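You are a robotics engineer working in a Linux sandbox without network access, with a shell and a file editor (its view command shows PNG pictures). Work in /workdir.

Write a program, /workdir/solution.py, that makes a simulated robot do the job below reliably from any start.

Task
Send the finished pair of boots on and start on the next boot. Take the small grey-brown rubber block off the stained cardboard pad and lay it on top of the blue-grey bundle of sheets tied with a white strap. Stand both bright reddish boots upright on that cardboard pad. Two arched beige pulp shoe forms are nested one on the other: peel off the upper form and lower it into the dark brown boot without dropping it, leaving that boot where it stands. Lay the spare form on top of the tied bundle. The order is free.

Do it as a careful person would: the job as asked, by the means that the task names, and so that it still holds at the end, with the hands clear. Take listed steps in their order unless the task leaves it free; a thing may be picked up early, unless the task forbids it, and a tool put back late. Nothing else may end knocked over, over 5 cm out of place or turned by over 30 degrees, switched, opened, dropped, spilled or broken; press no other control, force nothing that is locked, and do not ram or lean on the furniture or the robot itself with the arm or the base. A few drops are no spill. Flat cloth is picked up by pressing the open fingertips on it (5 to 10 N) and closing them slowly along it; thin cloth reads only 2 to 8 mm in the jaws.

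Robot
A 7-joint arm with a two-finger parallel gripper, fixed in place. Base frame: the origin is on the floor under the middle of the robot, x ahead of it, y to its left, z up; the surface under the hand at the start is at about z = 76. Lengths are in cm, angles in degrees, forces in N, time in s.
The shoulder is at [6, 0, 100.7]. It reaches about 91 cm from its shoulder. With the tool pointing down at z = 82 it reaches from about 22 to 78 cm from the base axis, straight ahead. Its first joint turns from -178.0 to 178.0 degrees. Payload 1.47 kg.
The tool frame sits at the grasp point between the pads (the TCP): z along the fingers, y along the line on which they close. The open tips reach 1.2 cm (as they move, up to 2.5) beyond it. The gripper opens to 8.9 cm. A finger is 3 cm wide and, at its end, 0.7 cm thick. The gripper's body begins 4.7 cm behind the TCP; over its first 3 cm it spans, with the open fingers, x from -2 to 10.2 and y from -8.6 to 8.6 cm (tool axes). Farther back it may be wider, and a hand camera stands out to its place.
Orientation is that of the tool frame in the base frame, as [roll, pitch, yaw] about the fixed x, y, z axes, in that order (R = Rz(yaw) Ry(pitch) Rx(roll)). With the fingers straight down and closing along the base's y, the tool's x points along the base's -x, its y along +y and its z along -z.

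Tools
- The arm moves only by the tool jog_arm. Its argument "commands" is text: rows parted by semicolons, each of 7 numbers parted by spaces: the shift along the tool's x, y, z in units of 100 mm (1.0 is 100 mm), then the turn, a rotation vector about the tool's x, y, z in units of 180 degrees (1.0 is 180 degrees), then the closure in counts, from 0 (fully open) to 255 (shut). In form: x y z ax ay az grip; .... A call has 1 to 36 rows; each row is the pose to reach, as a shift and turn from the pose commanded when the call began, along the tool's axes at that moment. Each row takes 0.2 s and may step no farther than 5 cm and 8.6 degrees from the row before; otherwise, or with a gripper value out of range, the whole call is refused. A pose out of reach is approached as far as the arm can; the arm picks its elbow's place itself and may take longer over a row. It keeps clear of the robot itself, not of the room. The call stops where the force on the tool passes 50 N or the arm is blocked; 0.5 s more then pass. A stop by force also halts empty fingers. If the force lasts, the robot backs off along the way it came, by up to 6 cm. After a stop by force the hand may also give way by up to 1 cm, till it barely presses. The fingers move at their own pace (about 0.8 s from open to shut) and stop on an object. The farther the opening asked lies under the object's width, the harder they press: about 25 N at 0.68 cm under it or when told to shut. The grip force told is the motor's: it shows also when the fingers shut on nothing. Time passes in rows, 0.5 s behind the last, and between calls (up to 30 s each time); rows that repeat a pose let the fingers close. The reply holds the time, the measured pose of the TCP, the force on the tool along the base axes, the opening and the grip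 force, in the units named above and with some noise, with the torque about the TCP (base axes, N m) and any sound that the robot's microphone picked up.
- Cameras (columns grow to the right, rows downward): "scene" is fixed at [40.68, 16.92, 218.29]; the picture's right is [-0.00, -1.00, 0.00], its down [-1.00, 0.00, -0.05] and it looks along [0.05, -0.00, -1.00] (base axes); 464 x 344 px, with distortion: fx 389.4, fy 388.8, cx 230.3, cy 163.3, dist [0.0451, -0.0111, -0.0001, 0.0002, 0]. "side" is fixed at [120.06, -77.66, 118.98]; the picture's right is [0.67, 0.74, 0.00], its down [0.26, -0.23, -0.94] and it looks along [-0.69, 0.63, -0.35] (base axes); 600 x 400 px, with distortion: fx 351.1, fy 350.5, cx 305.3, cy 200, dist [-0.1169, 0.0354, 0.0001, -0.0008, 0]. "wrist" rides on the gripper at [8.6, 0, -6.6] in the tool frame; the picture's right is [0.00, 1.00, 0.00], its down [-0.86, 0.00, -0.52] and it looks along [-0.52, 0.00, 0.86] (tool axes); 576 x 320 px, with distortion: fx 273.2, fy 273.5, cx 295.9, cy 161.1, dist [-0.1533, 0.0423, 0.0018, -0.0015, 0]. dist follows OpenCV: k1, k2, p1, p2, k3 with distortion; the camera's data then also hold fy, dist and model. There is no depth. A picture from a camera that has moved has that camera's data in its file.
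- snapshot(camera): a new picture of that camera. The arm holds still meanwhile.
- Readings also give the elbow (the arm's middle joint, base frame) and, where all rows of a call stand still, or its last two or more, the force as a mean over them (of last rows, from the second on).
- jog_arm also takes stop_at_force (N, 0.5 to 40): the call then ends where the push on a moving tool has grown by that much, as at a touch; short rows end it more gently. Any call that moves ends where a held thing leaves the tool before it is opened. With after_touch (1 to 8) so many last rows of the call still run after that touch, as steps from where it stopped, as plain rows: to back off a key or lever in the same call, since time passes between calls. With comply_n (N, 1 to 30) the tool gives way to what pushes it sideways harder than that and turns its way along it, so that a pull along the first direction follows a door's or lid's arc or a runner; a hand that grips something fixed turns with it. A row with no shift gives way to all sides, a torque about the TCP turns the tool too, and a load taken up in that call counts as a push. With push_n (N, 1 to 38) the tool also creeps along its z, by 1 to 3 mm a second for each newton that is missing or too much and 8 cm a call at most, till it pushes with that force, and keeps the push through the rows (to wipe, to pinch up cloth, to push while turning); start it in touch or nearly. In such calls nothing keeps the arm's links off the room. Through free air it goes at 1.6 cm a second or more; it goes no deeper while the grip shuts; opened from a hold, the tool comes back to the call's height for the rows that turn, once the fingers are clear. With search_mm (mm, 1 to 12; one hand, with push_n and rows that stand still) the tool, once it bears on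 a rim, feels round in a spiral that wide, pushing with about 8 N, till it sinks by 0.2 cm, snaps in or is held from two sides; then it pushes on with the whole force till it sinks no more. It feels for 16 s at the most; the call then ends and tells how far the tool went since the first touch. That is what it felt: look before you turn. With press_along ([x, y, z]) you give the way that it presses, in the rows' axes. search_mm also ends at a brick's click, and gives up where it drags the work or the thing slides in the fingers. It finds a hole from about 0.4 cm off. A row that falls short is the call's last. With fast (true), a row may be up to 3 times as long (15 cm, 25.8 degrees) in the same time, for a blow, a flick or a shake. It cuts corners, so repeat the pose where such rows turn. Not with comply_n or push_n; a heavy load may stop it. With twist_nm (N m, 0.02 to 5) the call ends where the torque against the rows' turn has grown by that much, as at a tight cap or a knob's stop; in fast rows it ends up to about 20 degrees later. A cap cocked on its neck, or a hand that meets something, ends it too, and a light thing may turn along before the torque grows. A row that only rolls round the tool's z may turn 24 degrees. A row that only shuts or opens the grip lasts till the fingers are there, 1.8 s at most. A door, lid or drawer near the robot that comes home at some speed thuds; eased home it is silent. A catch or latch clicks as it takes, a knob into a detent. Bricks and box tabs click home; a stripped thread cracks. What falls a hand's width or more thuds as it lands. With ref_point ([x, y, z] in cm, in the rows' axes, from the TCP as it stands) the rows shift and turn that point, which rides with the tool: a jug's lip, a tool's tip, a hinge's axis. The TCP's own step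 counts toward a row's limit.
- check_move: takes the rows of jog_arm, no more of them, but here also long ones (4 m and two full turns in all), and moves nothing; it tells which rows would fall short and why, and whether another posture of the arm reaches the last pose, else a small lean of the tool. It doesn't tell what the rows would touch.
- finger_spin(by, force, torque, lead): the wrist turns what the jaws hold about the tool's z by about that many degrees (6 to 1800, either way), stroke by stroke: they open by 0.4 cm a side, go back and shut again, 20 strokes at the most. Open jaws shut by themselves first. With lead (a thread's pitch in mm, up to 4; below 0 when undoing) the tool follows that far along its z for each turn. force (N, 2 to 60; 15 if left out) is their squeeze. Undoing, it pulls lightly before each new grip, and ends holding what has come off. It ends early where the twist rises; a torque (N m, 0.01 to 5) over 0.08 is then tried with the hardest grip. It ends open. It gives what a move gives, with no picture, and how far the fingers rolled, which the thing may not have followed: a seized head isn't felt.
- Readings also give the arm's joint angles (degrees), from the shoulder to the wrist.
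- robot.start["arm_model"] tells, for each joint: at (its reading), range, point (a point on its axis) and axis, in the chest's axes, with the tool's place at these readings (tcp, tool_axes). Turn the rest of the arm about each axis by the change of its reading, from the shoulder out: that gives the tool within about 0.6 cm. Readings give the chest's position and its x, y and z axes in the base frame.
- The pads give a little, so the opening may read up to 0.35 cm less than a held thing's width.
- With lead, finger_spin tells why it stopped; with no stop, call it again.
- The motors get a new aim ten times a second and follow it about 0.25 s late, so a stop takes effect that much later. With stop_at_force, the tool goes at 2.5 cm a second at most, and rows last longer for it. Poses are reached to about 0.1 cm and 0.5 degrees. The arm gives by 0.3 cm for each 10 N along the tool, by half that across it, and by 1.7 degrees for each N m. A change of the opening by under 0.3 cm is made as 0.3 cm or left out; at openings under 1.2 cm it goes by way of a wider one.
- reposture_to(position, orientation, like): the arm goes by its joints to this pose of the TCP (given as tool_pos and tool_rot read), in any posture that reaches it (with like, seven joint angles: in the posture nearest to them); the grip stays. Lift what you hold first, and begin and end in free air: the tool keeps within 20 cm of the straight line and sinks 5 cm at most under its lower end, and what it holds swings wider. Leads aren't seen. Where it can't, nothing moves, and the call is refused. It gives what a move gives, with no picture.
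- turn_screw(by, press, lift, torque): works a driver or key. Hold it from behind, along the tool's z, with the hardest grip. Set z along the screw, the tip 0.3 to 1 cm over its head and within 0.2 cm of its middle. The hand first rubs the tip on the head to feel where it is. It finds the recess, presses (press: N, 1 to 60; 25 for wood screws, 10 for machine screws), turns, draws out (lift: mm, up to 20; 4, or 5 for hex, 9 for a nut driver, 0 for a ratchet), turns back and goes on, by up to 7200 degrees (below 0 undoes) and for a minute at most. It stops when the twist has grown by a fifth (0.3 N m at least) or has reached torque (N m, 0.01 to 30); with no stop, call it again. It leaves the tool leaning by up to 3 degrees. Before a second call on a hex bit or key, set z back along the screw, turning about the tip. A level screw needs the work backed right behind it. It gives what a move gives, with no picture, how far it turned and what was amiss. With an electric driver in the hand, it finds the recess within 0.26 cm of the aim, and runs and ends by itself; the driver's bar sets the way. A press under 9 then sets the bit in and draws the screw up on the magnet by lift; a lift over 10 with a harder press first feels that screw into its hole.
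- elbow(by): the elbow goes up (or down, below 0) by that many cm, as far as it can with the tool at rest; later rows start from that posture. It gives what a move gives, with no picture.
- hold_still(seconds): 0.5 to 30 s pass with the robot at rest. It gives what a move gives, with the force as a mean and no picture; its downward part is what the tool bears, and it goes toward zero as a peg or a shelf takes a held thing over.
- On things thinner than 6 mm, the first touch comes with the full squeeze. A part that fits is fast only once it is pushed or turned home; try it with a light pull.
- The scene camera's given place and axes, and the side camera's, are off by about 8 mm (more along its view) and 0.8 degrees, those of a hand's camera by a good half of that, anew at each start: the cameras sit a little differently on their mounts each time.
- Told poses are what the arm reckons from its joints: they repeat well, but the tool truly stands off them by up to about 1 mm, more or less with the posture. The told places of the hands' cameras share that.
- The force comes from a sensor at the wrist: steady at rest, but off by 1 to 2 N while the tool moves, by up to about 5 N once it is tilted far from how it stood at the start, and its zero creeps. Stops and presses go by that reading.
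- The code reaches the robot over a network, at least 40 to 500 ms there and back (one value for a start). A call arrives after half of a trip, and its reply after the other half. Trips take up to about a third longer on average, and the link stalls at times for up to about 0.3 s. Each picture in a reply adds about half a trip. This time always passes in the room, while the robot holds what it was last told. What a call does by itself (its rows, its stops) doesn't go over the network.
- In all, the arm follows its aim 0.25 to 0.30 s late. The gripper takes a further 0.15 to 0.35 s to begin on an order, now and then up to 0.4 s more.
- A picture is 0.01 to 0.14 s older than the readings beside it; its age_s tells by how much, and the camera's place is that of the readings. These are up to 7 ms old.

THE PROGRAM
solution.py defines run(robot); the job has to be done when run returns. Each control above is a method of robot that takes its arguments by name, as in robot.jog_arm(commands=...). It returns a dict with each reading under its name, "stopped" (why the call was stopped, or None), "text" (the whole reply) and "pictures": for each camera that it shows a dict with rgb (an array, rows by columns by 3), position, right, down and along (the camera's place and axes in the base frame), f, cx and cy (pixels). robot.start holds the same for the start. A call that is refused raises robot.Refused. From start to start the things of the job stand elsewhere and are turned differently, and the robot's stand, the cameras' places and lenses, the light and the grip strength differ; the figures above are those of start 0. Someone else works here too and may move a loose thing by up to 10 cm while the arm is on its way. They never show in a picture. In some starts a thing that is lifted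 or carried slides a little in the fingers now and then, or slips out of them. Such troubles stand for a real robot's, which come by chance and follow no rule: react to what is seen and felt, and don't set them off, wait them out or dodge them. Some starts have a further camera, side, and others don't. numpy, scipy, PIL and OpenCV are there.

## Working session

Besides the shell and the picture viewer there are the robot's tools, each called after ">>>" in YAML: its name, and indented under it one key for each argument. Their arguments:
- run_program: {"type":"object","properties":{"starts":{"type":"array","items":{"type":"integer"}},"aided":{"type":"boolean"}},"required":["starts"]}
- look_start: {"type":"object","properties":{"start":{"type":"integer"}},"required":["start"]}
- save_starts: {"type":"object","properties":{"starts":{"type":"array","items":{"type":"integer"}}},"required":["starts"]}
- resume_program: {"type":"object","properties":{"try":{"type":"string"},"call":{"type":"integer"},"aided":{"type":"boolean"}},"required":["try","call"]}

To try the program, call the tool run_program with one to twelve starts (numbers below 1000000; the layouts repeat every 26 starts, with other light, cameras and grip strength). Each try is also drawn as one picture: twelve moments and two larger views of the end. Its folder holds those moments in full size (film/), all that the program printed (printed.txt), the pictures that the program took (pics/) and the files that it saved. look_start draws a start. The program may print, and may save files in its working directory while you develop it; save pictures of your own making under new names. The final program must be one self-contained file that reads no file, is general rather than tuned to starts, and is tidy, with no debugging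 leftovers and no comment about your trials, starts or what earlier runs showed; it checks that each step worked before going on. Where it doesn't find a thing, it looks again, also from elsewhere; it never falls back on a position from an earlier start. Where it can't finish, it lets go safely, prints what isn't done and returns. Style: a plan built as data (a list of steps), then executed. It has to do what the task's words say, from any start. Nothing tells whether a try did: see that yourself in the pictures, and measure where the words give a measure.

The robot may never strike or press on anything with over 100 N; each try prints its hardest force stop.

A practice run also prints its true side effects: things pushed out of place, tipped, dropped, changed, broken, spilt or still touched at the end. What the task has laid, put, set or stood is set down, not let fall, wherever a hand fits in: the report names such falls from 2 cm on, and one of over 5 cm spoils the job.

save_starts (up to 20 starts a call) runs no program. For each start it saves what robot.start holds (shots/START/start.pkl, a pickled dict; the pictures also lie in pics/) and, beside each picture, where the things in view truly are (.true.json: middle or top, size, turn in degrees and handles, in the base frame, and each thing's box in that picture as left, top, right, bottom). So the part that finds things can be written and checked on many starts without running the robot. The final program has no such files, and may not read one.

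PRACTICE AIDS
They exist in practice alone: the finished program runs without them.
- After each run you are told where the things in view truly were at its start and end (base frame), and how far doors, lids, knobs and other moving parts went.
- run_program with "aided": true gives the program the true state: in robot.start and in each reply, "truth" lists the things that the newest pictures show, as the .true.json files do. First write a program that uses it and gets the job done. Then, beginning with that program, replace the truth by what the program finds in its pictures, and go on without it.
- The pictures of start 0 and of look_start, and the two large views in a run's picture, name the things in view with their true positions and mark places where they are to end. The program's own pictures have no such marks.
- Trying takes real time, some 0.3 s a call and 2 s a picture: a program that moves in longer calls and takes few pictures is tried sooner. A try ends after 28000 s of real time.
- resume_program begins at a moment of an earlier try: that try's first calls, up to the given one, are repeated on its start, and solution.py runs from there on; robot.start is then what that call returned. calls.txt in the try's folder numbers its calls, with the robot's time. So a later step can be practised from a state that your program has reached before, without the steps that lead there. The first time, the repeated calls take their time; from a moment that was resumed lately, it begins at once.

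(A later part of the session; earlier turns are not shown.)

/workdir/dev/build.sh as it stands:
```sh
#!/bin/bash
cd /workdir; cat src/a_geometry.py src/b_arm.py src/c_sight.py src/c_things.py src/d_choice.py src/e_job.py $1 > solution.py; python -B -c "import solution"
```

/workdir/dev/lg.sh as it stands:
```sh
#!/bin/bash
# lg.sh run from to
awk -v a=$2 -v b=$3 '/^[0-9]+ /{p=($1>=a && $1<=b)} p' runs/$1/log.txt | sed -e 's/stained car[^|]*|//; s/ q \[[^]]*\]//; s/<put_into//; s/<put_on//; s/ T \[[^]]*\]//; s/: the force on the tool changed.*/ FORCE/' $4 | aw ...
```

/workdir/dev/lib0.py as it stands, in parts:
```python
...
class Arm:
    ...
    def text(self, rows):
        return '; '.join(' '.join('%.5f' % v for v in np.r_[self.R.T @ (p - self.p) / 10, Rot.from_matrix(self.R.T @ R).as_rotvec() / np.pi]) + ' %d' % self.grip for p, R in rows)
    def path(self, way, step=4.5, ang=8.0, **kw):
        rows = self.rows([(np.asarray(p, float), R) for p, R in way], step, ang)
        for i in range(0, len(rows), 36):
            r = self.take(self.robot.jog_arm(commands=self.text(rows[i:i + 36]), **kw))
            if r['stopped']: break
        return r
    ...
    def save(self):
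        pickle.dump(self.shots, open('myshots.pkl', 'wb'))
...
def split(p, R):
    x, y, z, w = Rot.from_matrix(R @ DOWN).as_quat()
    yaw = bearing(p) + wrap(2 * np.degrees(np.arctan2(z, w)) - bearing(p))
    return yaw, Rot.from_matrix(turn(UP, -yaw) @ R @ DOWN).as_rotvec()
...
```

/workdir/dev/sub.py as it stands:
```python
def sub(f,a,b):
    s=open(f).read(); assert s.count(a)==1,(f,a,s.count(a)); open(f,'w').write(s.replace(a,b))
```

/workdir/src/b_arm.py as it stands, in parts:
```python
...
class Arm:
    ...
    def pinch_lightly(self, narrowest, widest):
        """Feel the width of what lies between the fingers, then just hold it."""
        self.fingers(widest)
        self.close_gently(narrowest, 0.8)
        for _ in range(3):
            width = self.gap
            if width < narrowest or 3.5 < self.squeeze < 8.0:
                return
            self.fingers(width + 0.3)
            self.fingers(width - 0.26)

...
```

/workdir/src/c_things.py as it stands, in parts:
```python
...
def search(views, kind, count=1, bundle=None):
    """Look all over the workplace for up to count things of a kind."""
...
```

```bash
cd /workdir; W=150 dev/lg.sh 055_start182994 98 114 | grep -v '^ '; sed -n '100,114p' runs/054_start182994/calls.txt
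```

```text
98 square_up<keep_elbow_up<cruise<travel<pick<peel_off t 204.3 [53.35, -4.89, 94.16] F [-0.6, -0.4, 0.5] gap 8.88 0.0 
99 cruise<travel<pick<peel_off t 205.3 [53.77, -6.07, 94.06] F [-0.4, -0.4, 0.1] gap 8.88 0.0 
100 picture<refresh<pick<peel_off shot 17
#seen upper form [57.94 -0.2  76.4  54.74]
101 fingers<pick<peel_off t 207.2 [53.76, -6.05, 94.05] F [-0.3, -0.2, 0.2] gap 7.4 0.1 
102 line<pick<peel_off t 208.3 [53.92, -5.93, 90.79] F [-0.4, -0.3, 0.2] gap 7.4 0.1 
103 line<pick<peel_off t 211.4 [53.82, -5.98, 85.05] F [-0.3, -0.4, 0.2] gap 7.4 0.1 
104 fingers<pinch_lightly<pick<peel_off t 212.6 [53.82, -5.98, 85.05] F [-0.4, -0.4, 0.2] gap 5.88 0.0 
105 fingers<close_gently<pinch_lightly<pick<peel_off t 214.1 [53.82, -5.99, 85.05] F [-0.4, -0.4, 0.2] gap 5.6 0.0 
106 fingers<close_gently<pinch_lightly<pick<peel_off t 215.5 [53.82, -5.99, 85.05] F [-0.3, -0.3, 0.1] gap 5.36 1.2 
107 fingers<pinch_lightly<pick<peel_off t 217.0 [53.82, -5.98, 85.05] F [-0.3, -0.4, 0.1] gap 5.64 0.0 
108 fingers<pinch_lightly<pick<peel_off t 218.2 [53.82, -5.99, 85.06] F [-0.2, -0.5, 0.2] gap 5.36 6.9 
109 line<pick<peel_off t 219.9 [53.81, -5.99, 87.93] F [-0.4, -0.1, -0.2] gap 5.36 7.8 
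110 fingers<close_gently<has_hold<expect_free<pick t 221.7 [53.82, -6.03, 87.96] F [-0.2, -0.2, -0.1] gap 5.36 15.5 
111 line<peel_off t 224.0 [53.79, -5.99, 96.01] F [-0.3, -0.3, -0.2] gap 5.36 15.4 
112 picture<check_grip<peel_off shot 18
#grip upper form [ 0.15  0.    0.27 -0.05 -1.24  0.36]
113 cruise<travel<look_at<peel_off t 226.2 [67.8, -16.4, 98.18] F [-0.3, -0.3, -0.2] gap 5.36 15.9 
114 picture<look_at<peel_off shot 19
#seen spare form [57.85 -0.33 76.   55.25]
100 203.5 s jog_arm
101 205.4 s jog_arm
102 209.2 s jog_arm
103 210.5 s jog_arm
104 212.0 s jog_arm
105 213.4 s jog_arm
106 214.6 s jog_arm
107 216.1 s jog_arm
108 217.5 s jog_arm
109 218.9 s jog_arm
110 220.4 s jog_arm
111 221.7 s jog_arm
112 225.9 s jog_arm
113 227.6 s jog_arm
114 230.2 s jog_arm
```

>>> resume_program:
  try: "054_start182994"
  call: 107
  aided: true

```text
start 182994: the program ran to its end; ended at 212 s after 1 calls; force stops 0; side effects: form next is still touched; picture: runs/059_start182994/film.png
truly, at the start (base frame, cm): crepe rubber block middle [77.3, 49.9, 77.0], turned 143.0 degrees; tied sheet bundle top [2.0, 57.3, 81.5], turned -38.0 degrees; reddish right boot middle [49.3, 12.1, 85.8], turned 22.0 degrees; stained cardboard pad middle [64.7, 53.2, 75.7], turned 143.0 degrees; reddish left boot middle [44.1, 20.3, 85.9], turned 29.0 degrees; pulp shoe form middle [57.8, -0.2, 81.3], turned 55.0 degrees; dark right boot middle [26.3, 35.5, 85.8], turned -132.0 degrees; pulp shoe form middle [57.8, -0.3, 80.9], turned 55.0 degrees
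truly, at the end (base frame, cm): crepe rubber block middle [-4.9, 60.5, 82.6], turned 172.0 degrees; tied sheet bundle top [2.0, 57.3, 81.5], turned -38.0 degrees; reddish right boot middle [72.3, 47.6, 85.7], turned -2.0 degrees; stained cardboard pad middle [64.7, 53.2, 75.7], turned 143.0 degrees; reddish left boot middle [56.4, 60.1, 85.7], turned 11.0 degrees; pulp shoe form middle [57.8, -0.2, 81.3], turned 55.0 degrees; dark right boot middle [26.3, 35.5, 85.8], turned -132.0 degrees; pulp shoe form middle [57.8, -0.2, 80.9], turned 55.0 degrees; clear form bag middle [75.4, -16.8, 78.5]
[53.88, -5.84, 85.79] 5.2 4.9 [-0.3, -0.3, 0.2] None
[([57.8, -0.2, 81.3], 3), ([57.8, -0.2, 80.9], 3)]
```

>>> resume_program:
  try: "054_start182994"
  call: 108
  aided: true

```text
start 182994: the program ran to its end; ended at 213 s after 1 calls; force stops 0; side effects: form next is still touched; picture: runs/060_start182994/film.png
truly, at the start (base frame, cm): crepe rubber block middle [77.3, 49.9, 77.0], turned 143.0 degrees; tied sheet bundle top [2.0, 57.3, 81.5], turned -38.0 degrees; reddish right boot middle [49.3, 12.1, 85.8], turned 22.0 degrees; stained cardboard pad middle [64.7, 53.2, 75.7], turned 143.0 degrees; reddish left boot middle [44.1, 20.3, 85.9], turned 29.0 degrees; pulp shoe form middle [57.8, -0.2, 81.3], turned 55.0 degrees; dark right boot middle [26.3, 35.5, 85.8], turned -132.0 degrees; pulp shoe form middle [57.8, -0.3, 80.9], turned 55.0 degrees
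truly, at the end (base frame, cm): crepe rubber block middle [-4.9, 60.5, 82.6], turned 172.0 degrees; tied sheet bundle top [2.0, 57.3, 81.5], turned -38.0 degrees; reddish right boot middle [72.3, 47.6, 85.7], turned -2.0 degrees; stained cardboard pad middle [64.7, 53.2, 75.7], turned 143.0 degrees; reddish left boot middle [56.4, 60.1, 85.7], turned 11.0 degrees; pulp shoe form middle [57.8, -0.2, 81.3], turned 55.0 degrees; dark right boot middle [26.3, 35.5, 85.8], turned -132.0 degrees; pulp shoe form middle [57.8, -0.2, 80.9], turned 55.0 degrees; clear form bag middle [75.4, -16.8, 78.5]
[53.88, -5.84, 85.8] 5.2 15.1 [-0.4, -0.2, 0.1] None
[([57.8, -0.2, 81.3], 3), ([57.8, -0.2, 80.9], 3)]
```

>>> resume_program:
  try: "054_start182994"
  call: 112
  aided: true

```text
start 182994: the program ran to its end; ended at 221 s after 1 calls; force stops 0; side effects: form next is still touched; picture: runs/061_start182994/film.png
truly, at the start (base frame, cm): crepe rubber block middle [77.3, 49.9, 77.0], turned 143.0 degrees; tied sheet bundle top [2.0, 57.3, 81.5], turned -38.0 degrees; reddish right boot middle [49.3, 12.1, 85.8], turned 22.0 degrees; stained cardboard pad middle [64.7, 53.2, 75.7], turned 143.0 degrees; reddish left boot middle [44.1, 20.3, 85.9], turned 29.0 degrees; pulp shoe form middle [57.8, -0.2, 81.3], turned 55.0 degrees; dark right boot middle [26.3, 35.5, 85.8], turned -132.0 degrees; pulp shoe form middle [57.8, -0.3, 80.9], turned 55.0 degrees
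truly, at the end (base frame, cm): crepe rubber block middle [-4.9, 60.5, 82.6], turned 172.0 degrees; tied sheet bundle top [2.0, 57.3, 81.5], turned -38.0 degrees; reddish right boot middle [72.3, 47.6, 85.7], turned -2.0 degrees; stained cardboard pad middle [64.7, 53.2, 75.7], turned 143.0 degrees; reddish left boot middle [56.4, 60.1, 85.7], turned 11.0 degrees; pulp shoe form middle [57.8, -0.3, 90.2], turned 55.0 degrees; dark right boot middle [26.3, 35.5, 85.8], turned -132.0 degrees; pulp shoe form middle [57.8, -0.2, 80.9], turned 55.0 degrees; clear form bag middle [75.4, -16.8, 78.5]
[53.83, -5.88, 94.74] 5.2 6.7 [-0.2, -0.3, -0.1] None
[([57.8, -0.3, 90.2], 3), ([57.8, -0.2, 80.9], 3)]
```

```bash
cd /workdir; cat > solution.py <<'EOF'
def run(robot):
    r=robot.start
    print(r['time_s'],r['tool_pos'],r['tool_rot'],r['finger_gap'],r['gripper_force'],r['contact_force'],r.get('stopped'),r['text'][:150].split('time_s')[0])
EOF
```

```text
(no output)
```

>>> resume_program:
  try: "054_start182994"
  call: 105

```text
start 182994: the program ran to its end; ended at 210 s after 0 calls; force stops 0; side effects: form next is still touched; picture: runs/062_start182994/film.png
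truly, at the start (base frame, cm): crepe rubber block middle [77.3, 49.9, 77.0], turned 143.0 degrees; tied sheet bundle top [2.0, 57.3, 81.5], turned -38.0 degrees; reddish right boot middle [49.3, 12.1, 85.8], turned 22.0 degrees; stained cardboard pad middle [64.7, 53.2, 75.7], turned 143.0 degrees; reddish left boot middle [44.1, 20.3, 85.9], turned 29.0 degrees; pulp shoe form middle [57.8, -0.2, 81.3], turned 55.0 degrees; dark right boot middle [26.3, 35.5, 85.8], turned -132.0 degrees; pulp shoe form middle [57.8, -0.3, 80.9], turned 55.0 degrees
truly, at the end (base frame, cm): crepe rubber block middle [-4.9, 60.5, 82.6], turned 172.0 degrees; tied sheet bundle top [2.0, 57.3, 81.5], turned -38.0 degrees; reddish right boot middle [72.3, 47.6, 85.7], turned -2.0 degrees; stained cardboard pad middle [64.7, 53.2, 75.7], turned 143.0 degrees; reddish left boot middle [56.4, 60.1, 85.7], turned 11.0 degrees; pulp shoe form middle [57.9, -0.2, 81.3], turned 55.0 degrees; dark right boot middle [26.3, 35.5, 85.8], turned -132.0 degrees; pulp shoe form middle [57.8, -0.3, 80.9], turned 55.0 degrees; clear form bag middle [75.4, -16.8, 78.6]
209.8 [53.9, -5.85, 85.08] [180.0, -28.0, 55.0] 5.32 25.1 [-0.4, -0.3, 0.3] None
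```

>>> resume_program:
  try: "054_start182994"
  call: 106

```text
start 182994: the program ran to its end; ended at 211 s after 0 calls; force stops 0; side effects: form next is still touched; picture: runs/063_start182994/film.png
truly, at the start (base frame, cm): crepe rubber block middle [77.3, 49.9, 77.0], turned 143.0 degrees; tied sheet bundle top [2.0, 57.3, 81.5], turned -38.0 degrees; reddish right boot middle [49.3, 12.1, 85.8], turned 22.0 degrees; stained cardboard pad middle [64.7, 53.2, 75.7], turned 143.0 degrees; reddish left boot middle [44.1, 20.3, 85.9], turned 29.0 degrees; pulp shoe form middle [57.8, -0.2, 81.3], turned 55.0 degrees; dark right boot middle [26.3, 35.5, 85.8], turned -132.0 degrees; pulp shoe form middle [57.8, -0.3, 80.9], turned 55.0 degrees
truly, at the end (base frame, cm): crepe rubber block middle [-4.9, 60.5, 82.6], turned 172.0 degrees; tied sheet bundle top [2.0, 57.3, 81.5], turned -38.0 degrees; reddish right boot middle [72.3, 47.6, 85.7], turned -2.0 degrees; stained cardboard pad middle [64.7, 53.2, 75.7], turned 143.0 degrees; reddish left boot middle [56.4, 60.1, 85.7], turned 11.0 degrees; pulp shoe form middle [57.8, -0.2, 81.3], turned 55.0 degrees; dark right boot middle [26.3, 35.5, 85.8], turned -132.0 degrees; pulp shoe form middle [57.8, -0.2, 80.9], turned 55.0 degrees; clear form bag middle [75.4, -16.8, 78.6]
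210.5 [53.88, -5.83, 85.8] [180.0, -28.0, 55.0] 5.24 0.1 [-0.5, -0.2, 0.2] stopped in row 2: the held thing left the tool; the commanded pose is now the measured one
```

>>> resume_program:
  try: "054_start182994"
  call: 110

```text
start 182994: the program ran to its end; ended at 215 s after 0 calls; force stops 0; side effects: form next is still touched; picture: runs/064_start182994/film.png
truly, at the start (base frame, cm): crepe rubber block middle [77.3, 49.9, 77.0], turned 143.0 degrees; tied sheet bundle top [2.0, 57.3, 81.5], turned -38.0 degrees; reddish right boot middle [49.3, 12.1, 85.8], turned 22.0 degrees; stained cardboard pad middle [64.7, 53.2, 75.7], turned 143.0 degrees; reddish left boot middle [44.1, 20.3, 85.9], turned 29.0 degrees; pulp shoe form middle [57.8, -0.2, 81.3], turned 55.0 degrees; dark right boot middle [26.3, 35.5, 85.8], turned -132.0 degrees; pulp shoe form middle [57.8, -0.3, 80.9], turned 55.0 degrees
truly, at the end (base frame, cm): crepe rubber block middle [-4.9, 60.5, 82.6], turned 172.0 degrees; tied sheet bundle top [2.0, 57.3, 81.5], turned -38.0 degrees; reddish right boot middle [72.3, 47.6, 85.7], turned -2.0 degrees; stained cardboard pad middle [64.7, 53.2, 75.7], turned 143.0 degrees; reddish left boot middle [56.4, 60.1, 85.7], turned 11.0 degrees; pulp shoe form middle [57.8, -0.2, 81.3], turned 55.0 degrees; dark right boot middle [26.3, 35.5, 85.8], turned -132.0 degrees; pulp shoe form middle [57.8, -0.2, 80.9], turned 55.0 degrees; clear form bag middle [75.4, -16.8, 78.5]
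215.3 [53.88, -5.84, 85.8] [180.0, -28.0, 55.0] 5.2 26.5 [-0.3, -0.4, 0.1] None
```

View /workdir/runs/054_start182994/film.png

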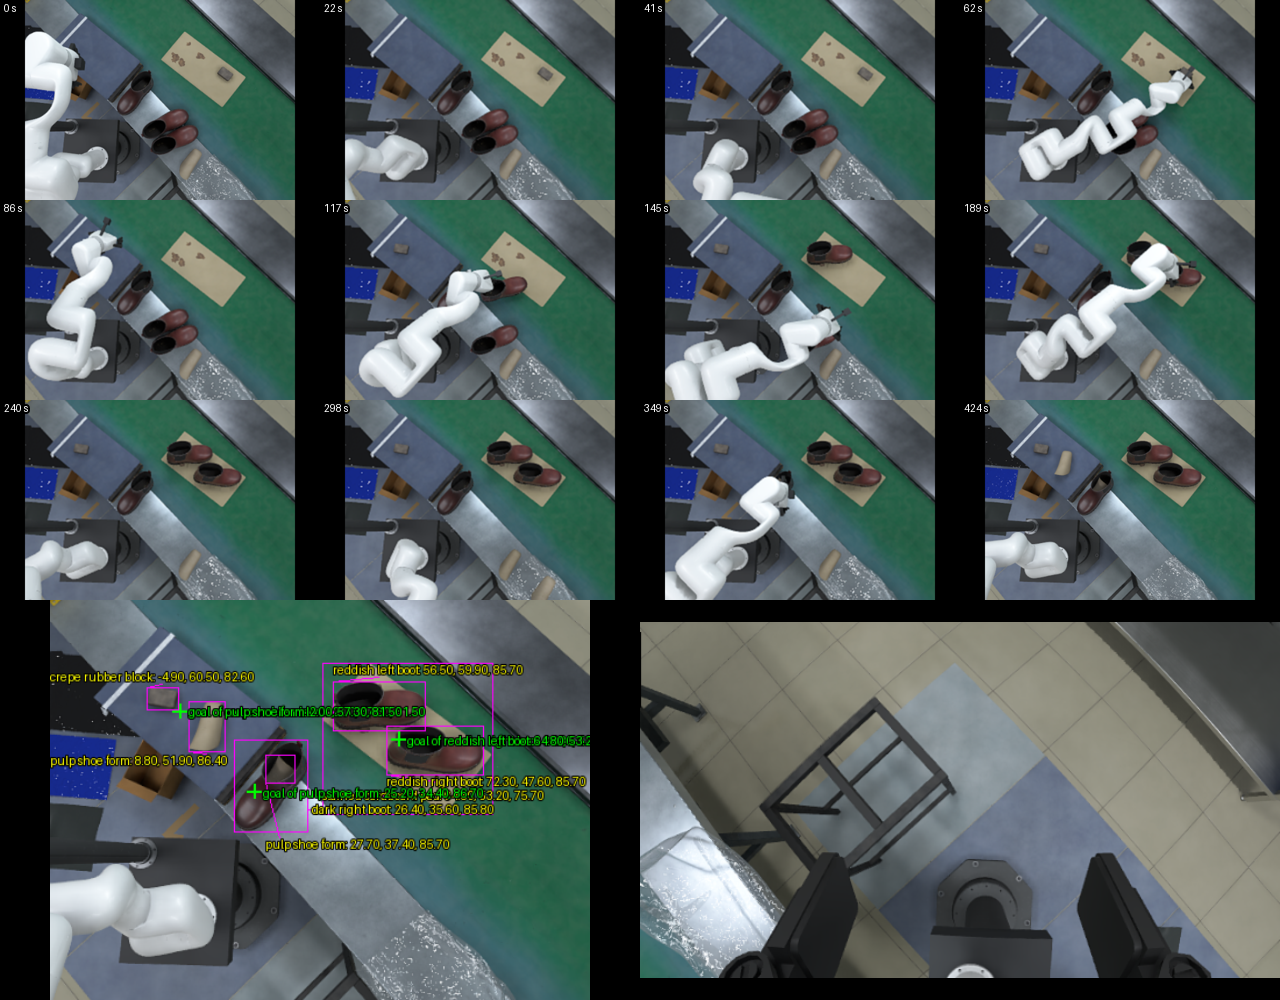

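```bash
cd /workdir; dev/build.sh; cat > dev/pl.py <<'EOF'
import sys,glob,re
for run in sorted(sum([glob.glob(a) for a in sys.argv[1:]],[])):
    try: L=[l for l in open(run+'/log.txt') if l[0].isdigit() and ' gap ' in l]
    except OSError: continue
    cur=[]; out=[]; left=0
    for l in L:
        g,s=map(float,re.search(r'gap (\S+) (\S+)',l).groups()); tag=l.split()[1]
        if 'pinch_lightly' in tag:
            if s>.5: cur.append('%.2f/%.0f%s'%(g,s,'c' if 'close_gently' in tag else ''))
            left=3
        elif left:
            cur.append('%s%.0f'%('h' if 'has_hold' in tag else 'L',s)); left-=1
            if not left: out.append(' '.join(cur)); cur=[]
    print(run[5:].replace('start',''),' | '.join(out))
EOF
python dev/pl.py 'runs/047*' 'runs/05[0-3]*'
```

```text
047_1041 5.32/26c 5.36/11c 5.36/10c 5.36/6 L6 h15 L16 | 5.87/1c 5.79/8c 5.79/8 L8 h15 L15
047_1046 5.37/2c 5.37/8c 5.37/6 L6 h15 L15 | 5.87/1c 5.83/5c 5.83/5 L5 h13 L14
047_1050 5.32/9c 5.32/6 L6 h12 L13 | 5.68/1c 5.64/4 L4 h12 L11
047_1052 5.40/3c 5.40/9 L10 h17 L17 | 5.52/7c 5.52/9 L9 h16 h0 | 5.48/7c 5.48/9 L9 h21 L21 | 5.88/1c 5.80/10c 5.80/11 L11 h15 h24
047_1053 5.37/2c 5.37/14c 5.37/7 L8 h21 L22 | 5.81/9c 5.81/8 L7 h15 L15
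047_1054 5.31/25c 5.36/11c 5.41/11c 5.36/6 L6 h15 L16 | 5.80/7c 5.80/6 L5 h16 L16
047_1055 5.40/2c 5.40/7 L7 h15 L14 | 5.47/7c 5.53/10 L10 h0 h0 | 5.53/7c 5.47/6 L6 h15 L15 | 5.89/1c 5.80/7c 5.80/8 L7 h17 L17
047_1056 5.39/3c 5.39/5 L5 h15 L16 | 5.80/5c 5.80/5 L5 h16 L17
047_1057 5.35/1c 5.35/11c 5.35/6 L6 h17 L17 | 5.88/1c 5.76/7c 5.76/9 L9 h17 L17
047_1061 5.35/1c 5.35/8c 5.35/6 L6 h14 L14 | 5.59/1c 5.57/8c 5.57/6 L5 h14 L14
047_1063 5.36/2c 5.36/11c 5.36/6 L6 h16 L15 | 5.68/2c 5.60/6 5.60/7 L8 h15 L15
047_1065 5.36/1c 5.36/10c 5.36/7 L6 h16 L15 | 5.76/4c 5.72/5 L5 h11 L12
051_1046 5.37/2c 5.37/5 L5 h14 L14 | 5.81/4c L5 L4 L4
051_1052 5.44/6c L6 h16 L15 | 5.80/6c L6 L6 L6
051_1053 5.37/2c 5.37/7 L7 h17 L17 | 5.81/9c 5.81/8 5.81/8 5.81/8 L8 L7 L8
051_1055 5.36/1c 5.36/7 L7 h16 L16 | 5.80/7c L6 L6 L6
051_1058 5.36/2c 5.36/5 L5 h12 L12 | 5.76/5c L5 L5 L5
051_1059 5.38/2c 5.38/7 L7 h18 L16 | 5.82/9c 5.82/8 5.82/8 5.82/8 L7 L8 L8
051_1060 5.36/1c 5.36/6 L7 h13 L13 | 5.80/6c L6 L6 L5
051_1062 5.36/2c 5.36/4 L4 h15 L15 | 5.80/4c L4 L4 L4
051_1064 5.40/2c 5.40/6 L6 h13 L13 | 5.81/6c L7 L6 L6
051_1072 5.41/2c 5.41/5 L5 h12 L12 | 5.80/4c 5.76/6 L5 L5 L5
052_300001 5.38/2c 5.38/5 L5 h14 L14 | 5.92/1c 5.89/3 5.89/5 L5 L5 L5
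052_410002 5.36/2c 5.36/5 L4 h15 L15 | 5.80/4c L4 L5 L5
052_520003 5.41/2c 5.41/6 L6 h13 L14 | 5.78/5c L5 L5 L5
052_630004 5.41/3c 5.41/4 L5 h12 L12 | 5.75/3c 5.75/5 L5 L5 L5
052_740005 5.31/11c 5.31/8 5.31/8 L8 h16 L17 | 5.76/6c L6 L6 L6 | 5.64/1c 5.61/5 L6 L6 L6
052_999999 5.37/2c 5.37/5 L5 h12 L13 | 5.37/2c 5.37/5 L6 h15 L15 | 5.88/1c 5.79/6c L6 L5 L6 | 5.52/8c L8 L8 L8
053_300001 5.41/3c 5.41/4 L4 h14 L14 | 5.79/8c L8 L8 L8
053_410002 5.36/1c 5.36/4 L4 h15 L15 | 5.73/4c L4 L3 L4
053_520003 5.45/3c 5.45/4 L5 h15 L15 | 5.78/6c L6 L6 L7
053_999999 5.37/2c 5.37/5 L5 h16 L15 | 5.79/4c L5 L4 L4
```

```bash
cd /workdir; cat > /tmp/e.py <<'EOF'
import sys; sys.path.insert(0,'dev')
from sub import sub
sub('src/b_arm.py','''            if width < narrowest or 3.5 < self.squeeze < 8.0:
''','''            just_held = self.opening < width - 0.17 and 3.5 < self.squeeze < 8.0
            if just_held or width < narrowest:
''')
EOF
python /tmp/e.py; dev/build.sh; md5sum solution.py; cp solution.py /tmp/final_b.py; python -c "
print([26*(9001+41*i)+l for i,l in enumerate([3,4,5,7,8,11,12,15,16,17,18,20])])"
```

```text
29bc62d4ab98d26234d890eea934cf9f  solution.py
[234029, 235096, 236163, 237231, 238298, 239367, 240434, 241503, 242570, 243637, 244704, 245772]
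```

>>> run_program:
  starts: [234029,235096,236163,237231,238298,239367,240434,241503,242570,243637,244704,245772]

```text
start 234029: the program ran to its end; ended at 329 s after 190 calls; force stops 0; side effects: none; picture: runs/065_start234029/film.png
truly, at the start (base frame, cm): crepe rubber block middle [70.0, 7.0, 77.0], turned -90.0 degrees; tied sheet bundle top [46.3, 60.5, 81.5], turned 86.0 degrees; reddish right boot middle [48.4, -11.3, 85.8], turned -23.0 degrees; stained cardboard pad middle [75.0, -5.0, 75.7], turned -90.0 degrees; reddish left boot middle [50.5, -1.9, 85.9], turned -16.0 degrees; pulp shoe form middle [45.8, -26.0, 81.3], turned 10.0 degrees; dark right boot middle [47.9, 16.1, 85.8], turned 10.0 degrees; pulp shoe form middle [45.7, -26.1, 80.9], turned 10.0 degrees
truly, at the end (base frame, cm): crepe rubber block middle [46.4, 70.0, 82.6], turned -169.0 degrees; tied sheet bundle top [46.3, 60.5, 81.5], turned 86.0 degrees; reddish right boot middle [74.6, -13.8, 85.7], turned -48.0 degrees; stained cardboard pad middle [75.0, -5.0, 75.7], turned -90.0 degrees; reddish left boot middle [74.2, 5.8, 85.7], turned -46.0 degrees; pulp shoe form middle [46.1, 15.6, 86.8], turned 10.0 degrees; dark right boot middle [47.9, 16.1, 85.8], turned 10.0 degrees; pulp shoe form middle [45.2, 54.0, 86.4], turned 41.0 degrees
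All done.

start 235096: the program ran to its end; ended at 373 s after 199 calls; force stops 0; side effects: none; picture: runs/065_start235096/film.png
truly, at the start (base frame, cm): crepe rubber block middle [75.1, -19.6, 77.0], turned 95.0 degrees; tied sheet bundle top [37.3, 55.1, 81.5], turned 73.0 degrees; reddish right boot middle [38.4, -16.3, 85.8], turned -23.0 degrees; stained cardboard pad middle [69.1, -8.1, 75.7], turned 95.0 degrees; reddish left boot middle [40.7, -6.6, 85.9], turned -18.0 degrees; pulp shoe form middle [35.8, -31.0, 81.3], turned 10.0 degrees; dark right boot middle [37.9, 11.1, 85.8], turned 10.0 degrees; pulp shoe form middle [35.7, -31.1, 80.9], turned 10.0 degrees
truly, at the end (base frame, cm): crepe rubber block middle [41.5, 64.5, 82.6], turned 164.0 degrees; tied sheet bundle top [37.3, 55.1, 81.5], turned 73.0 degrees; reddish right boot middle [69.7, -18.0, 85.7], turned 54.0 degrees; stained cardboard pad middle [69.1, -8.1, 75.7], turned 95.0 degrees; reddish left boot middle [68.3, 1.9, 85.7], turned 54.0 degrees; pulp shoe form middle [36.0, 10.7, 86.8], turned 10.0 degrees; dark right boot middle [37.9, 11.1, 85.8], turned 10.0 degrees; pulp shoe form middle [34.9, 49.4, 86.4], turned -150.0 degrees
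All done.

start 236163: the program ran to its end; ended at 338 s after 193 calls; force stops 0; side effects: none; picture: runs/065_start236163/film.png
truly, at the start (base frame, cm): crepe rubber block middle [76.1, -47.7, 77.0], turned 67.0 degrees; tied sheet bundle top [32.3, 29.1, 81.5], turned -129.0 degrees; reddish right boot middle [33.4, -41.3, 85.8], turned -23.0 degrees; stained cardboard pad middle [76.2, -34.7, 75.7], turned 67.0 degrees; reddish left boot middle [35.5, -31.9, 85.9], turned -16.0 degrees; pulp shoe form middle [30.7, -56.1, 81.3], turned 10.0 degrees; dark right boot middle [32.9, -13.9, 85.8], turned 10.0 degrees; pulp shoe form middle [30.7, -56.1, 80.9], turned 10.0 degrees
truly, at the end (base frame, cm): crepe rubber block middle [38.2, 37.0, 82.6], turned 141.0 degrees; tied sheet bundle top [32.3, 29.1, 81.5], turned -129.0 degrees; reddish right boot middle [71.6, -43.1, 85.7], turned 31.0 degrees; stained cardboard pad middle [76.2, -34.7, 75.7], turned 67.0 degrees; reddish left boot middle [79.9, -25.1, 85.7], turned 30.0 degrees; pulp shoe form middle [31.0, -14.3, 86.8], turned 10.0 degrees; dark right boot middle [32.9, -13.9, 85.8], turned 10.0 degrees; pulp shoe form middle [27.9, 24.2, 86.4], turned -175.0 degrees
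All done.

start 237231: the program ran to its end; ended at 329 s after 205 calls; force stops 0; side effects: none; picture: runs/065_start237231/film.png
truly, at the start (base frame, cm): crepe rubber block middle [49.7, -63.6, 77.0], turned -157.0 degrees; tied sheet bundle top [64.0, 4.9, 81.5], turned -2.0 degrees; reddish right boot middle [15.6, -45.8, 85.8], turned -68.0 degrees; stained cardboard pad middle [40.7, -72.9, 75.7], turned -157.0 degrees; reddish left boot middle [23.8, -40.6, 85.9], turned -61.0 degrees; pulp shoe form middle [3.3, -54.3, 81.3], turned -35.0 degrees; dark right boot middle [34.9, -27.4, 85.8], turned -49.0 degrees
truly, at the end (base frame, cm): crepe rubber block middle [74.2, 2.8, 82.6], turned -91.0 degrees; tied sheet bundle top [64.0, 4.9, 81.5], turned -2.0 degrees; reddish right boot middle [30.2, -77.6, 85.7], turned -115.0 degrees; stained cardboard pad middle [40.7, -72.9, 75.7], turned -157.0 degrees; reddish left boot middle [51.3, -67.3, 85.7], turned -20.0 degrees; pulp shoe form middle [33.5, -26.1, 86.6], turned -49.0 degrees; dark right boot middle [34.9, -27.4, 85.8], turned -49.0 degrees; pulp shoe form middle [58.1, 5.0, 86.4], turned -136.0 degrees
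All done.

start 238298: the program ran to its end; ended at 396 s after 198 calls; force stops 0; side effects: none; picture: runs/065_start238298/film.png
truly, at the start (base frame, cm): crepe rubber block middle [56.5, -59.3, 77.0], turned 51.0 degrees; tied sheet bundle top [66.9, 13.4, 81.5], turned -116.0 degrees; reddish right boot middle [15.6, -38.7, 85.8], turned -68.0 degrees; stained cardboard pad middle [60.2, -46.9, 75.7], turned 51.0 degrees; reddish left boot middle [23.8, -33.5, 85.9], turned -61.0 degrees; pulp shoe form middle [3.3, -47.2, 81.3], turned -35.0 degrees; dark right boot middle [34.6, -18.9, 85.8], turned -35.0 degrees
truly, at the end (base frame, cm): crepe rubber block middle [68.5, 21.7, 82.6], turned 94.0 degrees; tied sheet bundle top [66.9, 13.4, 81.5], turned -116.0 degrees; reddish right boot middle [54.5, -53.7, 85.7], turned 11.0 degrees; stained cardboard pad middle [60.2, -46.9, 75.7], turned 51.0 degrees; reddish left boot middle [68.4, -37.1, 85.7], turned -5.0 degrees; pulp shoe form middle [33.1, -17.9, 86.8], turned -34.0 degrees; dark right boot middle [34.6, -18.9, 85.8], turned -35.0 degrees; pulp shoe form middle [63.1, 6.3, 86.4], turned 3.0 degrees
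All done.

start 239367: the program ran to its end; ended at 389 s after 208 calls; force stops 0; side effects: none; picture: runs/065_start239367/film.png
truly, at the start (base frame, cm): crepe rubber block middle [84.7, -28.1, 77.0], turned 95.0 degrees; tied sheet bundle top [36.3, 51.5, 81.5], turned -46.0 degrees; reddish right boot middle [38.4, -26.3, 85.8], turned -23.0 degrees; stained cardboard pad middle [78.7, -16.5, 75.7], turned 95.0 degrees; reddish left boot middle [40.5, -16.9, 85.9], turned -16.0 degrees; pulp shoe form middle [35.7, -41.1, 81.3], turned 10.0 degrees; dark right boot middle [37.4, 7.7, 85.8], turned -92.0 degrees; pulp shoe form middle [35.7, -41.1, 80.9], turned 10.0 degrees
truly, at the end (base frame, cm): crepe rubber block middle [29.3, 55.9, 82.6], turned 165.0 degrees; tied sheet bundle top [36.3, 51.5, 81.5], turned -46.0 degrees; reddish right boot middle [79.6, -26.5, 85.7], turned -48.0 degrees; stained cardboard pad middle [78.7, -16.5, 75.7], turned 95.0 degrees; reddish left boot middle [78.1, -6.4, 85.7], turned -47.0 degrees; pulp shoe form middle [37.2, 9.6, 86.7], turned -93.0 degrees; dark right boot middle [37.4, 7.7, 85.8], turned -91.0 degrees; pulp shoe form middle [41.7, 45.7, 86.4], turned 75.0 degrees
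All done.

start 240434: the program ran to its end; ended at 311 s after 192 calls; force stops 0; side effects: none; picture: runs/065_start240434/film.png
truly, at the start (base frame, cm): crepe rubber block middle [48.1, 59.2, 77.0], turned -47.0 degrees; tied sheet bundle top [0.7, 57.0, 81.5], turned -47.0 degrees; reddish right boot middle [45.7, 15.6, 85.8], turned 22.0 degrees; stained cardboard pad middle [59.9, 53.8, 75.7], turned -47.0 degrees; reddish left boot middle [40.6, 23.8, 85.9], turned 29.0 degrees; pulp shoe form middle [54.3, 3.3, 81.3], turned 55.0 degrees; dark right boot middle [26.0, 34.6, 85.8], turned 55.0 degrees; pulp shoe form middle [54.3, 3.3, 80.9], turned 55.0 degrees
truly, at the end (base frame, cm): crepe rubber block middle [-5.2, 65.5, 82.6], turned 44.0 degrees; tied sheet bundle top [0.7, 57.0, 81.5], turned -47.0 degrees; reddish right boot middle [66.1, 46.1, 85.7], turned 97.0 degrees; stained cardboard pad middle [59.9, 53.8, 75.7], turned -47.0 degrees; reddish left boot middle [52.9, 61.0, 85.7], turned 95.0 degrees; pulp shoe form middle [25.0, 33.1, 86.7], turned 55.0 degrees; dark right boot middle [26.0, 34.6, 85.8], turned 55.0 degrees; pulp shoe form middle [4.5, 52.3, 86.4], turned -90.0 degrees
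All done.

start 241503: the program ran to its end; ended at 332 s after 200 calls; force stops 0; side effects: none; picture: runs/065_start241503/film.png
truly, at the start (base frame, cm): crepe rubber block middle [83.3, -24.3, 77.0], turned 78.0 degrees; tied sheet bundle top [41.9, 50.9, 81.5], turned -35.0 degrees; reddish right boot middle [43.4, -26.3, 85.8], turned -23.0 degrees; stained cardboard pad middle [81.0, -11.5, 75.7], turned 78.0 degrees; reddish left boot middle [45.5, -16.9, 85.9], turned -16.0 degrees; pulp shoe form middle [40.7, -41.1, 81.3], turned 10.0 degrees; dark right boot middle [45.1, 8.2, 85.8], turned 55.0 degrees; pulp shoe form middle [40.7, -41.1, 80.9], turned 10.0 degrees
truly, at the end (base frame, cm): crepe rubber block middle [37.4, 58.7, 82.6], turned 145.0 degrees; tied sheet bundle top [41.9, 50.9, 81.5], turned -35.0 degrees; reddish right boot middle [79.0, -19.9, 85.7], turned 41.0 degrees; stained cardboard pad middle [81.0, -11.5, 75.7], turned 78.0 degrees; reddish left boot middle [83.4, -0.7, 85.7], turned 33.0 degrees; pulp shoe form middle [44.1, 6.6, 86.7], turned 55.0 degrees; dark right boot middle [45.1, 8.2, 85.8], turned 55.0 degrees; pulp shoe form middle [48.3, 46.2, 86.4], turned -154.0 degrees
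truly, parts that move: ledge stop button slides from 0 (shut) to 4 (open) mm: -0 at the start, -0 to -0 on the way, -0 at the end
All done.

start 242570: the simulator could not run this start; take another

start 243637: the program ran to its end; ended at 338 s after 207 calls; force stops 0; side effects: none; picture: runs/065_start243637/film.png
truly, at the start (base frame, cm): crepe rubber block middle [70.6, -1.1, 77.0], turned -102.0 degrees; tied sheet bundle top [32.3, 59.7, 81.5], turned 64.0 degrees; reddish right boot middle [38.4, -16.3, 85.8], turned -23.0 degrees; stained cardboard pad middle [73.1, -13.9, 75.7], turned -102.0 degrees; reddish left boot middle [40.6, -6.6, 85.9], turned -18.0 degrees; pulp shoe form middle [35.7, -31.1, 81.3], turned 10.0 degrees; dark right boot middle [38.6, 13.9, 85.8], turned -157.0 degrees; pulp shoe form middle [35.7, -31.1, 80.9], turned 10.0 degrees
truly, at the end (base frame, cm): crepe rubber block middle [38.6, 68.4, 82.6], turned -26.0 degrees; tied sheet bundle top [32.3, 59.7, 81.5], turned 64.0 degrees; reddish right boot middle [71.2, -23.6, 85.7], turned 39.0 degrees; stained cardboard pad middle [73.1, -13.9, 75.7], turned -102.0 degrees; reddish left boot middle [75.4, -4.1, 85.7], turned 38.0 degrees; pulp shoe form middle [40.4, 14.8, 86.9], turned -157.0 degrees; dark right boot middle [38.7, 13.9, 85.8], turned -157.0 degrees; pulp shoe form middle [29.7, 54.9, 86.4], turned -71.0 degrees
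truly, parts that move: ledge stop button slides from 0 (shut) to 4 (open) mm: -0 at the start, -0 to -0 on the way, -0 at the end
All done.

start 244704: the program ran to its end; ended at 342 s after 200 calls; force stops 0; side effects: none; picture: runs/065_start244704/film.png
truly, at the start (base frame, cm): crepe rubber block middle [76.4, -7.7, 77.0], turned -79.0 degrees; tied sheet bundle top [39.4, 50.0, 81.5], turned 118.0 degrees; reddish right boot middle [43.4, -26.3, 85.8], turned -23.0 degrees; stained cardboard pad middle [83.6, -18.5, 75.7], turned -79.0 degrees; reddish left boot middle [45.5, -16.9, 85.9], turned -16.0 degrees; pulp shoe form middle [40.7, -41.1, 81.3], turned 10.0 degrees; dark right boot middle [42.9, 1.1, 85.8], turned 10.0 degrees; pulp shoe form middle [40.7, -41.1, 80.9], turned 10.0 degrees
truly, at the end (base frame, cm): crepe rubber block middle [35.7, 57.3, 82.6], turned 57.0 degrees; tied sheet bundle top [39.4, 50.0, 81.5], turned 118.0 degrees; reddish right boot middle [85.4, -28.5, 85.7], turned -42.0 degrees; stained cardboard pad middle [83.6, -18.5, 75.7], turned -79.0 degrees; reddish left boot middle [81.5, -8.7, 85.7], turned -41.0 degrees; pulp shoe form middle [41.1, 0.6, 86.7], turned 10.0 degrees; dark right boot middle [42.9, 1.1, 85.8], turned 10.0 degrees; pulp shoe form middle [42.8, 42.8, 86.4], turned 57.0 degrees
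truly, parts that move: ledge stop button slides from 0 (shut) to 4 (open) mm: -0 at the start, -0 to -0 on the way, -0 at the end
All done.

start 245772: the program ran to its end; ended at 323 s after 201 calls; force stops 0; side effects: none; picture: runs/065_start245772/film.png
truly, at the start (base frame, cm): crepe rubber block middle [80.1, 35.7, 77.0], turned 126.0 degrees; tied sheet bundle top [-0.3, 59.1, 81.5], turned -51.0 degrees; reddish right boot middle [45.7, 15.6, 85.8], turned 22.0 degrees; stained cardboard pad middle [69.1, 42.5, 75.7], turned 126.0 degrees; reddish left boot middle [40.6, 23.8, 85.9], turned 29.0 degrees; pulp shoe form middle [54.3, 3.3, 81.3], turned 55.0 degrees; dark right boot middle [26.0, 34.6, 85.8], turned 55.0 degrees; pulp shoe form middle [54.3, 3.3, 80.9], turned 55.0 degrees
truly, at the end (base frame, cm): crepe rubber block middle [-5.2, 67.9, 82.6], turned -141.0 degrees; tied sheet bundle top [-0.3, 59.1, 81.5], turned -51.0 degrees; reddish right boot middle [72.9, 36.8, 85.7], turned 89.0 degrees; stained cardboard pad middle [69.1, 42.6, 75.7], turned 126.0 degrees; reddish left boot middle [62.6, 51.4, 85.7], turned 81.0 degrees; pulp shoe form middle [25.1, 33.0, 86.7], turned 54.0 degrees; dark right boot middle [26.0, 34.6, 85.8], turned 55.0 degrees; pulp shoe form middle [3.5, 54.2, 86.4], turned -96.0 degrees
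All done.
```

```bash
cd /workdir; ls runs/065_start242570 2>&1 | head; ls runs/065_start234029/film; df -h /workdir | tail -1; python -c "
print([26*(11001+43*i)+l for i,l in enumerate([16,22,24,6])])"
```

```text
ls: cannot access 'runs/065_start242570': No such file or directory
00_0s.png
01_16s.png
02_41s.png
03_60s.png
04_80s.png
05_100s.png
06_132s.png
07_164s.png
08_194s.png
09_228s.png
10_282s.png
11_329s.png
/dev/vda        252G  4.8G   77G   6% /
[286042, 287166, 288286, 289386]
```

>>> run_program:
  starts: [286042,287166,288286,289386]

```text
start 286042: the simulator could not run this start; take another

start 287166: the program ran to its end; ended at 348 s after 206 calls; force stops 0; side effects: none; picture: runs/066_start287166/film.png
truly, at the start (base frame, cm): crepe rubber block middle [70.0, -3.0, 77.0], turned -90.0 degrees; tied sheet bundle top [43.4, 55.9, 81.5], turned 31.0 degrees; reddish right boot middle [48.4, -21.3, 85.8], turned -23.0 degrees; stained cardboard pad middle [75.0, -15.0, 75.7], turned -90.0 degrees; reddish left boot middle [50.5, -11.9, 85.9], turned -16.0 degrees; pulp shoe form middle [45.7, -36.1, 81.3], turned 10.0 degrees; dark right boot middle [47.9, 6.1, 85.8], turned 10.0 degrees; pulp shoe form middle [45.7, -36.1, 80.9], turned 10.0 degrees
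truly, at the end (base frame, cm): crepe rubber block middle [50.7, 62.7, 82.6], turned -59.0 degrees; tied sheet bundle top [43.4, 55.9, 81.5], turned 31.0 degrees; reddish right boot middle [74.8, -24.5, 85.7], turned -51.0 degrees; stained cardboard pad middle [75.0, -15.0, 75.7], turned -90.0 degrees; reddish left boot middle [74.6, -4.7, 85.7], turned -52.0 degrees; pulp shoe form middle [46.1, 5.7, 86.7], turned 11.0 degrees; dark right boot middle [47.9, 6.1, 85.8], turned 10.0 degrees; pulp shoe form middle [37.7, 52.7, 86.4], turned -104.0 degrees
All done.

start 288286: the program ran to its end; ended at 347 s after 202 calls; force stops 0; side effects: none; picture: runs/066_start288286/film.png
truly, at the start (base frame, cm): crepe rubber block middle [55.6, -59.5, 77.0], turned -127.0 degrees; tied sheet bundle top [68.6, 8.9, 81.5], turned 26.0 degrees; reddish right boot middle [22.7, -45.8, 85.8], turned -68.0 degrees; stained cardboard pad middle [52.3, -72.1, 75.7], turned -127.0 degrees; reddish left boot middle [30.9, -40.6, 85.9], turned -61.0 degrees; pulp shoe form middle [10.4, -54.3, 81.3], turned -35.0 degrees; dark right boot middle [41.7, -26.0, 85.8], turned -35.0 degrees
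truly, at the end (base frame, cm): crepe rubber block middle [78.6, 11.4, 82.6], turned -79.0 degrees; tied sheet bundle top [68.6, 8.9, 81.5], turned 26.0 degrees; reddish right boot middle [49.5, -75.7, 85.7], turned -92.0 degrees; stained cardboard pad middle [52.3, -72.1, 75.7], turned -127.0 degrees; reddish left boot middle [60.2, -62.2, 85.7], turned -72.0 degrees; pulp shoe form middle [40.1, -25.1, 86.7], turned -35.0 degrees; dark right boot middle [41.7, -26.0, 85.8], turned -35.0 degrees; pulp shoe form middle [63.3, 6.0, 86.4], turned -108.0 degrees
All done.

start 289386: the program ran to its end; ended at 401 s after 197 calls; force stops 0; side effects: none; picture: runs/066_start289386/film.png
truly, at the start (base frame, cm): crepe rubber block middle [77.3, 49.9, 77.0], turned 143.0 degrees; tied sheet bundle top [2.0, 57.3, 81.5], turned -38.0 degrees; reddish right boot middle [49.3, 12.0, 85.8], turned 22.0 degrees; stained cardboard pad middle [64.8, 53.2, 75.7], turned 143.0 degrees; reddish left boot middle [44.1, 20.2, 85.9], turned 29.0 degrees; pulp shoe form middle [57.8, -0.2, 81.3], turned 55.0 degrees; dark right boot middle [26.4, 35.5, 85.8], turned -132.0 degrees; pulp shoe form middle [57.8, -0.3, 80.9], turned 55.0 degrees
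truly, at the end (base frame, cm): crepe rubber block middle [-5.1, 60.8, 82.6], turned 172.0 degrees; tied sheet bundle top [2.0, 57.3, 81.5], turned -38.0 degrees; reddish right boot middle [71.5, 48.0, 85.7], turned -2.0 degrees; stained cardboard pad middle [64.8, 53.2, 75.7], turned 143.0 degrees; reddish left boot middle [56.3, 60.1, 85.7], turned 9.0 degrees; pulp shoe form middle [27.7, 37.0, 86.7], turned -130.0 degrees; dark right boot middle [26.4, 35.6, 85.8], turned -132.0 degrees; pulp shoe form middle [8.7, 52.2, 86.4], turned 82.0 degrees
All done.
```

>>> save_starts:
  starts: [242570,286042,1056,42,68,94,338016,364016]

```text
start 242570: the simulator could not run this start; take another
start 286042: the simulator could not run this start; take another
shots/1056: start.pkl, pics/000_scene.true.json, pics/000_wrist.true.json, pics/000_side.true.json
shots/42: start.pkl, pics/000_scene.true.json, pics/000_wrist.true.json, pics/000_side.true.json
start 68: the simulator could not run this start; take another
shots/94: start.pkl, pics/000_scene.true.json, pics/000_wrist.true.json, pics/000_side.true.json
shots/338016: start.pkl, pics/000_scene.true.json, pics/000_wrist.true.json, pics/000_side.true.json
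start 364016: the simulator could not run this start; take another
```

>>> run_program:
  starts: [94,338016]

```text
start 94: the program ran to its end; ended at 336 s after 187 calls; force stops 0; side effects: none; picture: runs/068_start94/film.png
truly, at the start (base frame, cm): crepe rubber block middle [85.2, 7.5, 77.0], turned -113.0 degrees; tied sheet bundle top [38.1, 58.6, 81.5], turned -56.0 degrees; reddish right boot middle [43.4, -21.3, 85.8], turned -23.0 degrees; stained cardboard pad middle [85.2, -5.5, 75.7], turned -113.0 degrees; reddish left boot middle [45.5, -11.9, 85.9], turned -16.0 degrees; pulp shoe form middle [40.8, -36.0, 81.3], turned 10.0 degrees; dark right boot middle [43.0, 6.1, 85.8], turned 10.0 degrees; pulp shoe form middle [40.7, -36.1, 80.9], turned 10.0 degrees
truly, at the end (base frame, cm): crepe rubber block middle [31.8, 63.6, 82.6], turned -26.0 degrees; tied sheet bundle top [38.1, 58.6, 81.5], turned -56.0 degrees; reddish right boot middle [81.1, -14.7, 85.7], turned 30.0 degrees; stained cardboard pad middle [85.2, -5.5, 75.7], turned -113.0 degrees; reddish left boot middle [88.5, 2.9, 85.7], turned 33.0 degrees; pulp shoe form middle [41.2, 5.8, 86.7], turned 12.0 degrees; dark right boot middle [43.0, 6.1, 85.8], turned 11.0 degrees; pulp shoe form middle [42.5, 51.4, 86.4], turned 65.0 degrees
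truly, parts that move: ledge stop button slides from 0 (shut) to 4 (open) mm: -0 at the start, -0 to -0 on the way, -0 at the end
All done.

start 338016: the program ran to its end; ended at 316 s after 189 calls; force stops 0; side effects: none; picture: runs/068_start338016/film.png
truly, at the start (base frame, cm): crepe rubber block middle [85.2, 7.5, 77.0], turned -113.0 degrees; tied sheet bundle top [38.1, 58.6, 81.5], turned -56.0 degrees; reddish right boot middle [43.4, -21.3, 85.8], turned -23.0 degrees; stained cardboard pad middle [85.2, -5.5, 75.7], turned -113.0 degrees; reddish left boot middle [45.5, -11.9, 85.9], turned -16.0 degrees; pulp shoe form middle [40.7, -36.1, 81.3], turned 10.0 degrees; dark right boot middle [43.0, 6.1, 85.8], turned 10.0 degrees; pulp shoe form middle [40.7, -36.1, 80.9], turned 10.0 degrees
truly, at the end (base frame, cm): crepe rubber block middle [32.0, 63.7, 82.6], turned -25.0 degrees; tied sheet bundle top [38.1, 58.6, 81.5], turned -56.0 degrees; reddish right boot middle [81.3, -14.6, 85.7], turned 30.0 degrees; stained cardboard pad middle [85.2, -5.5, 75.7], turned -113.0 degrees; reddish left boot middle [89.1, 3.9, 85.7], turned 32.0 degrees; pulp shoe form middle [41.2, 5.6, 86.7], turned 11.0 degrees; dark right boot middle [43.0, 6.1, 85.8], turned 10.0 degrees; pulp shoe form middle [42.8, 51.6, 86.4], turned 64.0 degrees
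truly, parts that move: ledge stop button slides from 0 (shut) to 4 (open) mm: -0 at the start, -0 to -0 on the way, -0 at the end
All done.
```

```bash
cd /workdir; python - <<'EOF'
from PIL import Image,ImageDraw
import glob
rs=sorted(glob.glob('runs/06[5-7]_*'))
im=Image.new('RGB',(420*4,312*4))
for i,r in enumerate(rs[:16]):
    t=Image.open(sorted(glob.glob(r+'/film/11_*'))[0]).convert('RGB'); t=t.resize((420,312)); ImageDraw.Draw(t).text((4,4),r[9:],fill='yellow'); im.paste(t,(420*(i%4),312*(i//4)))
im.save('dev/m.png'); print(len(rs))
EOF
```

```text
14
```

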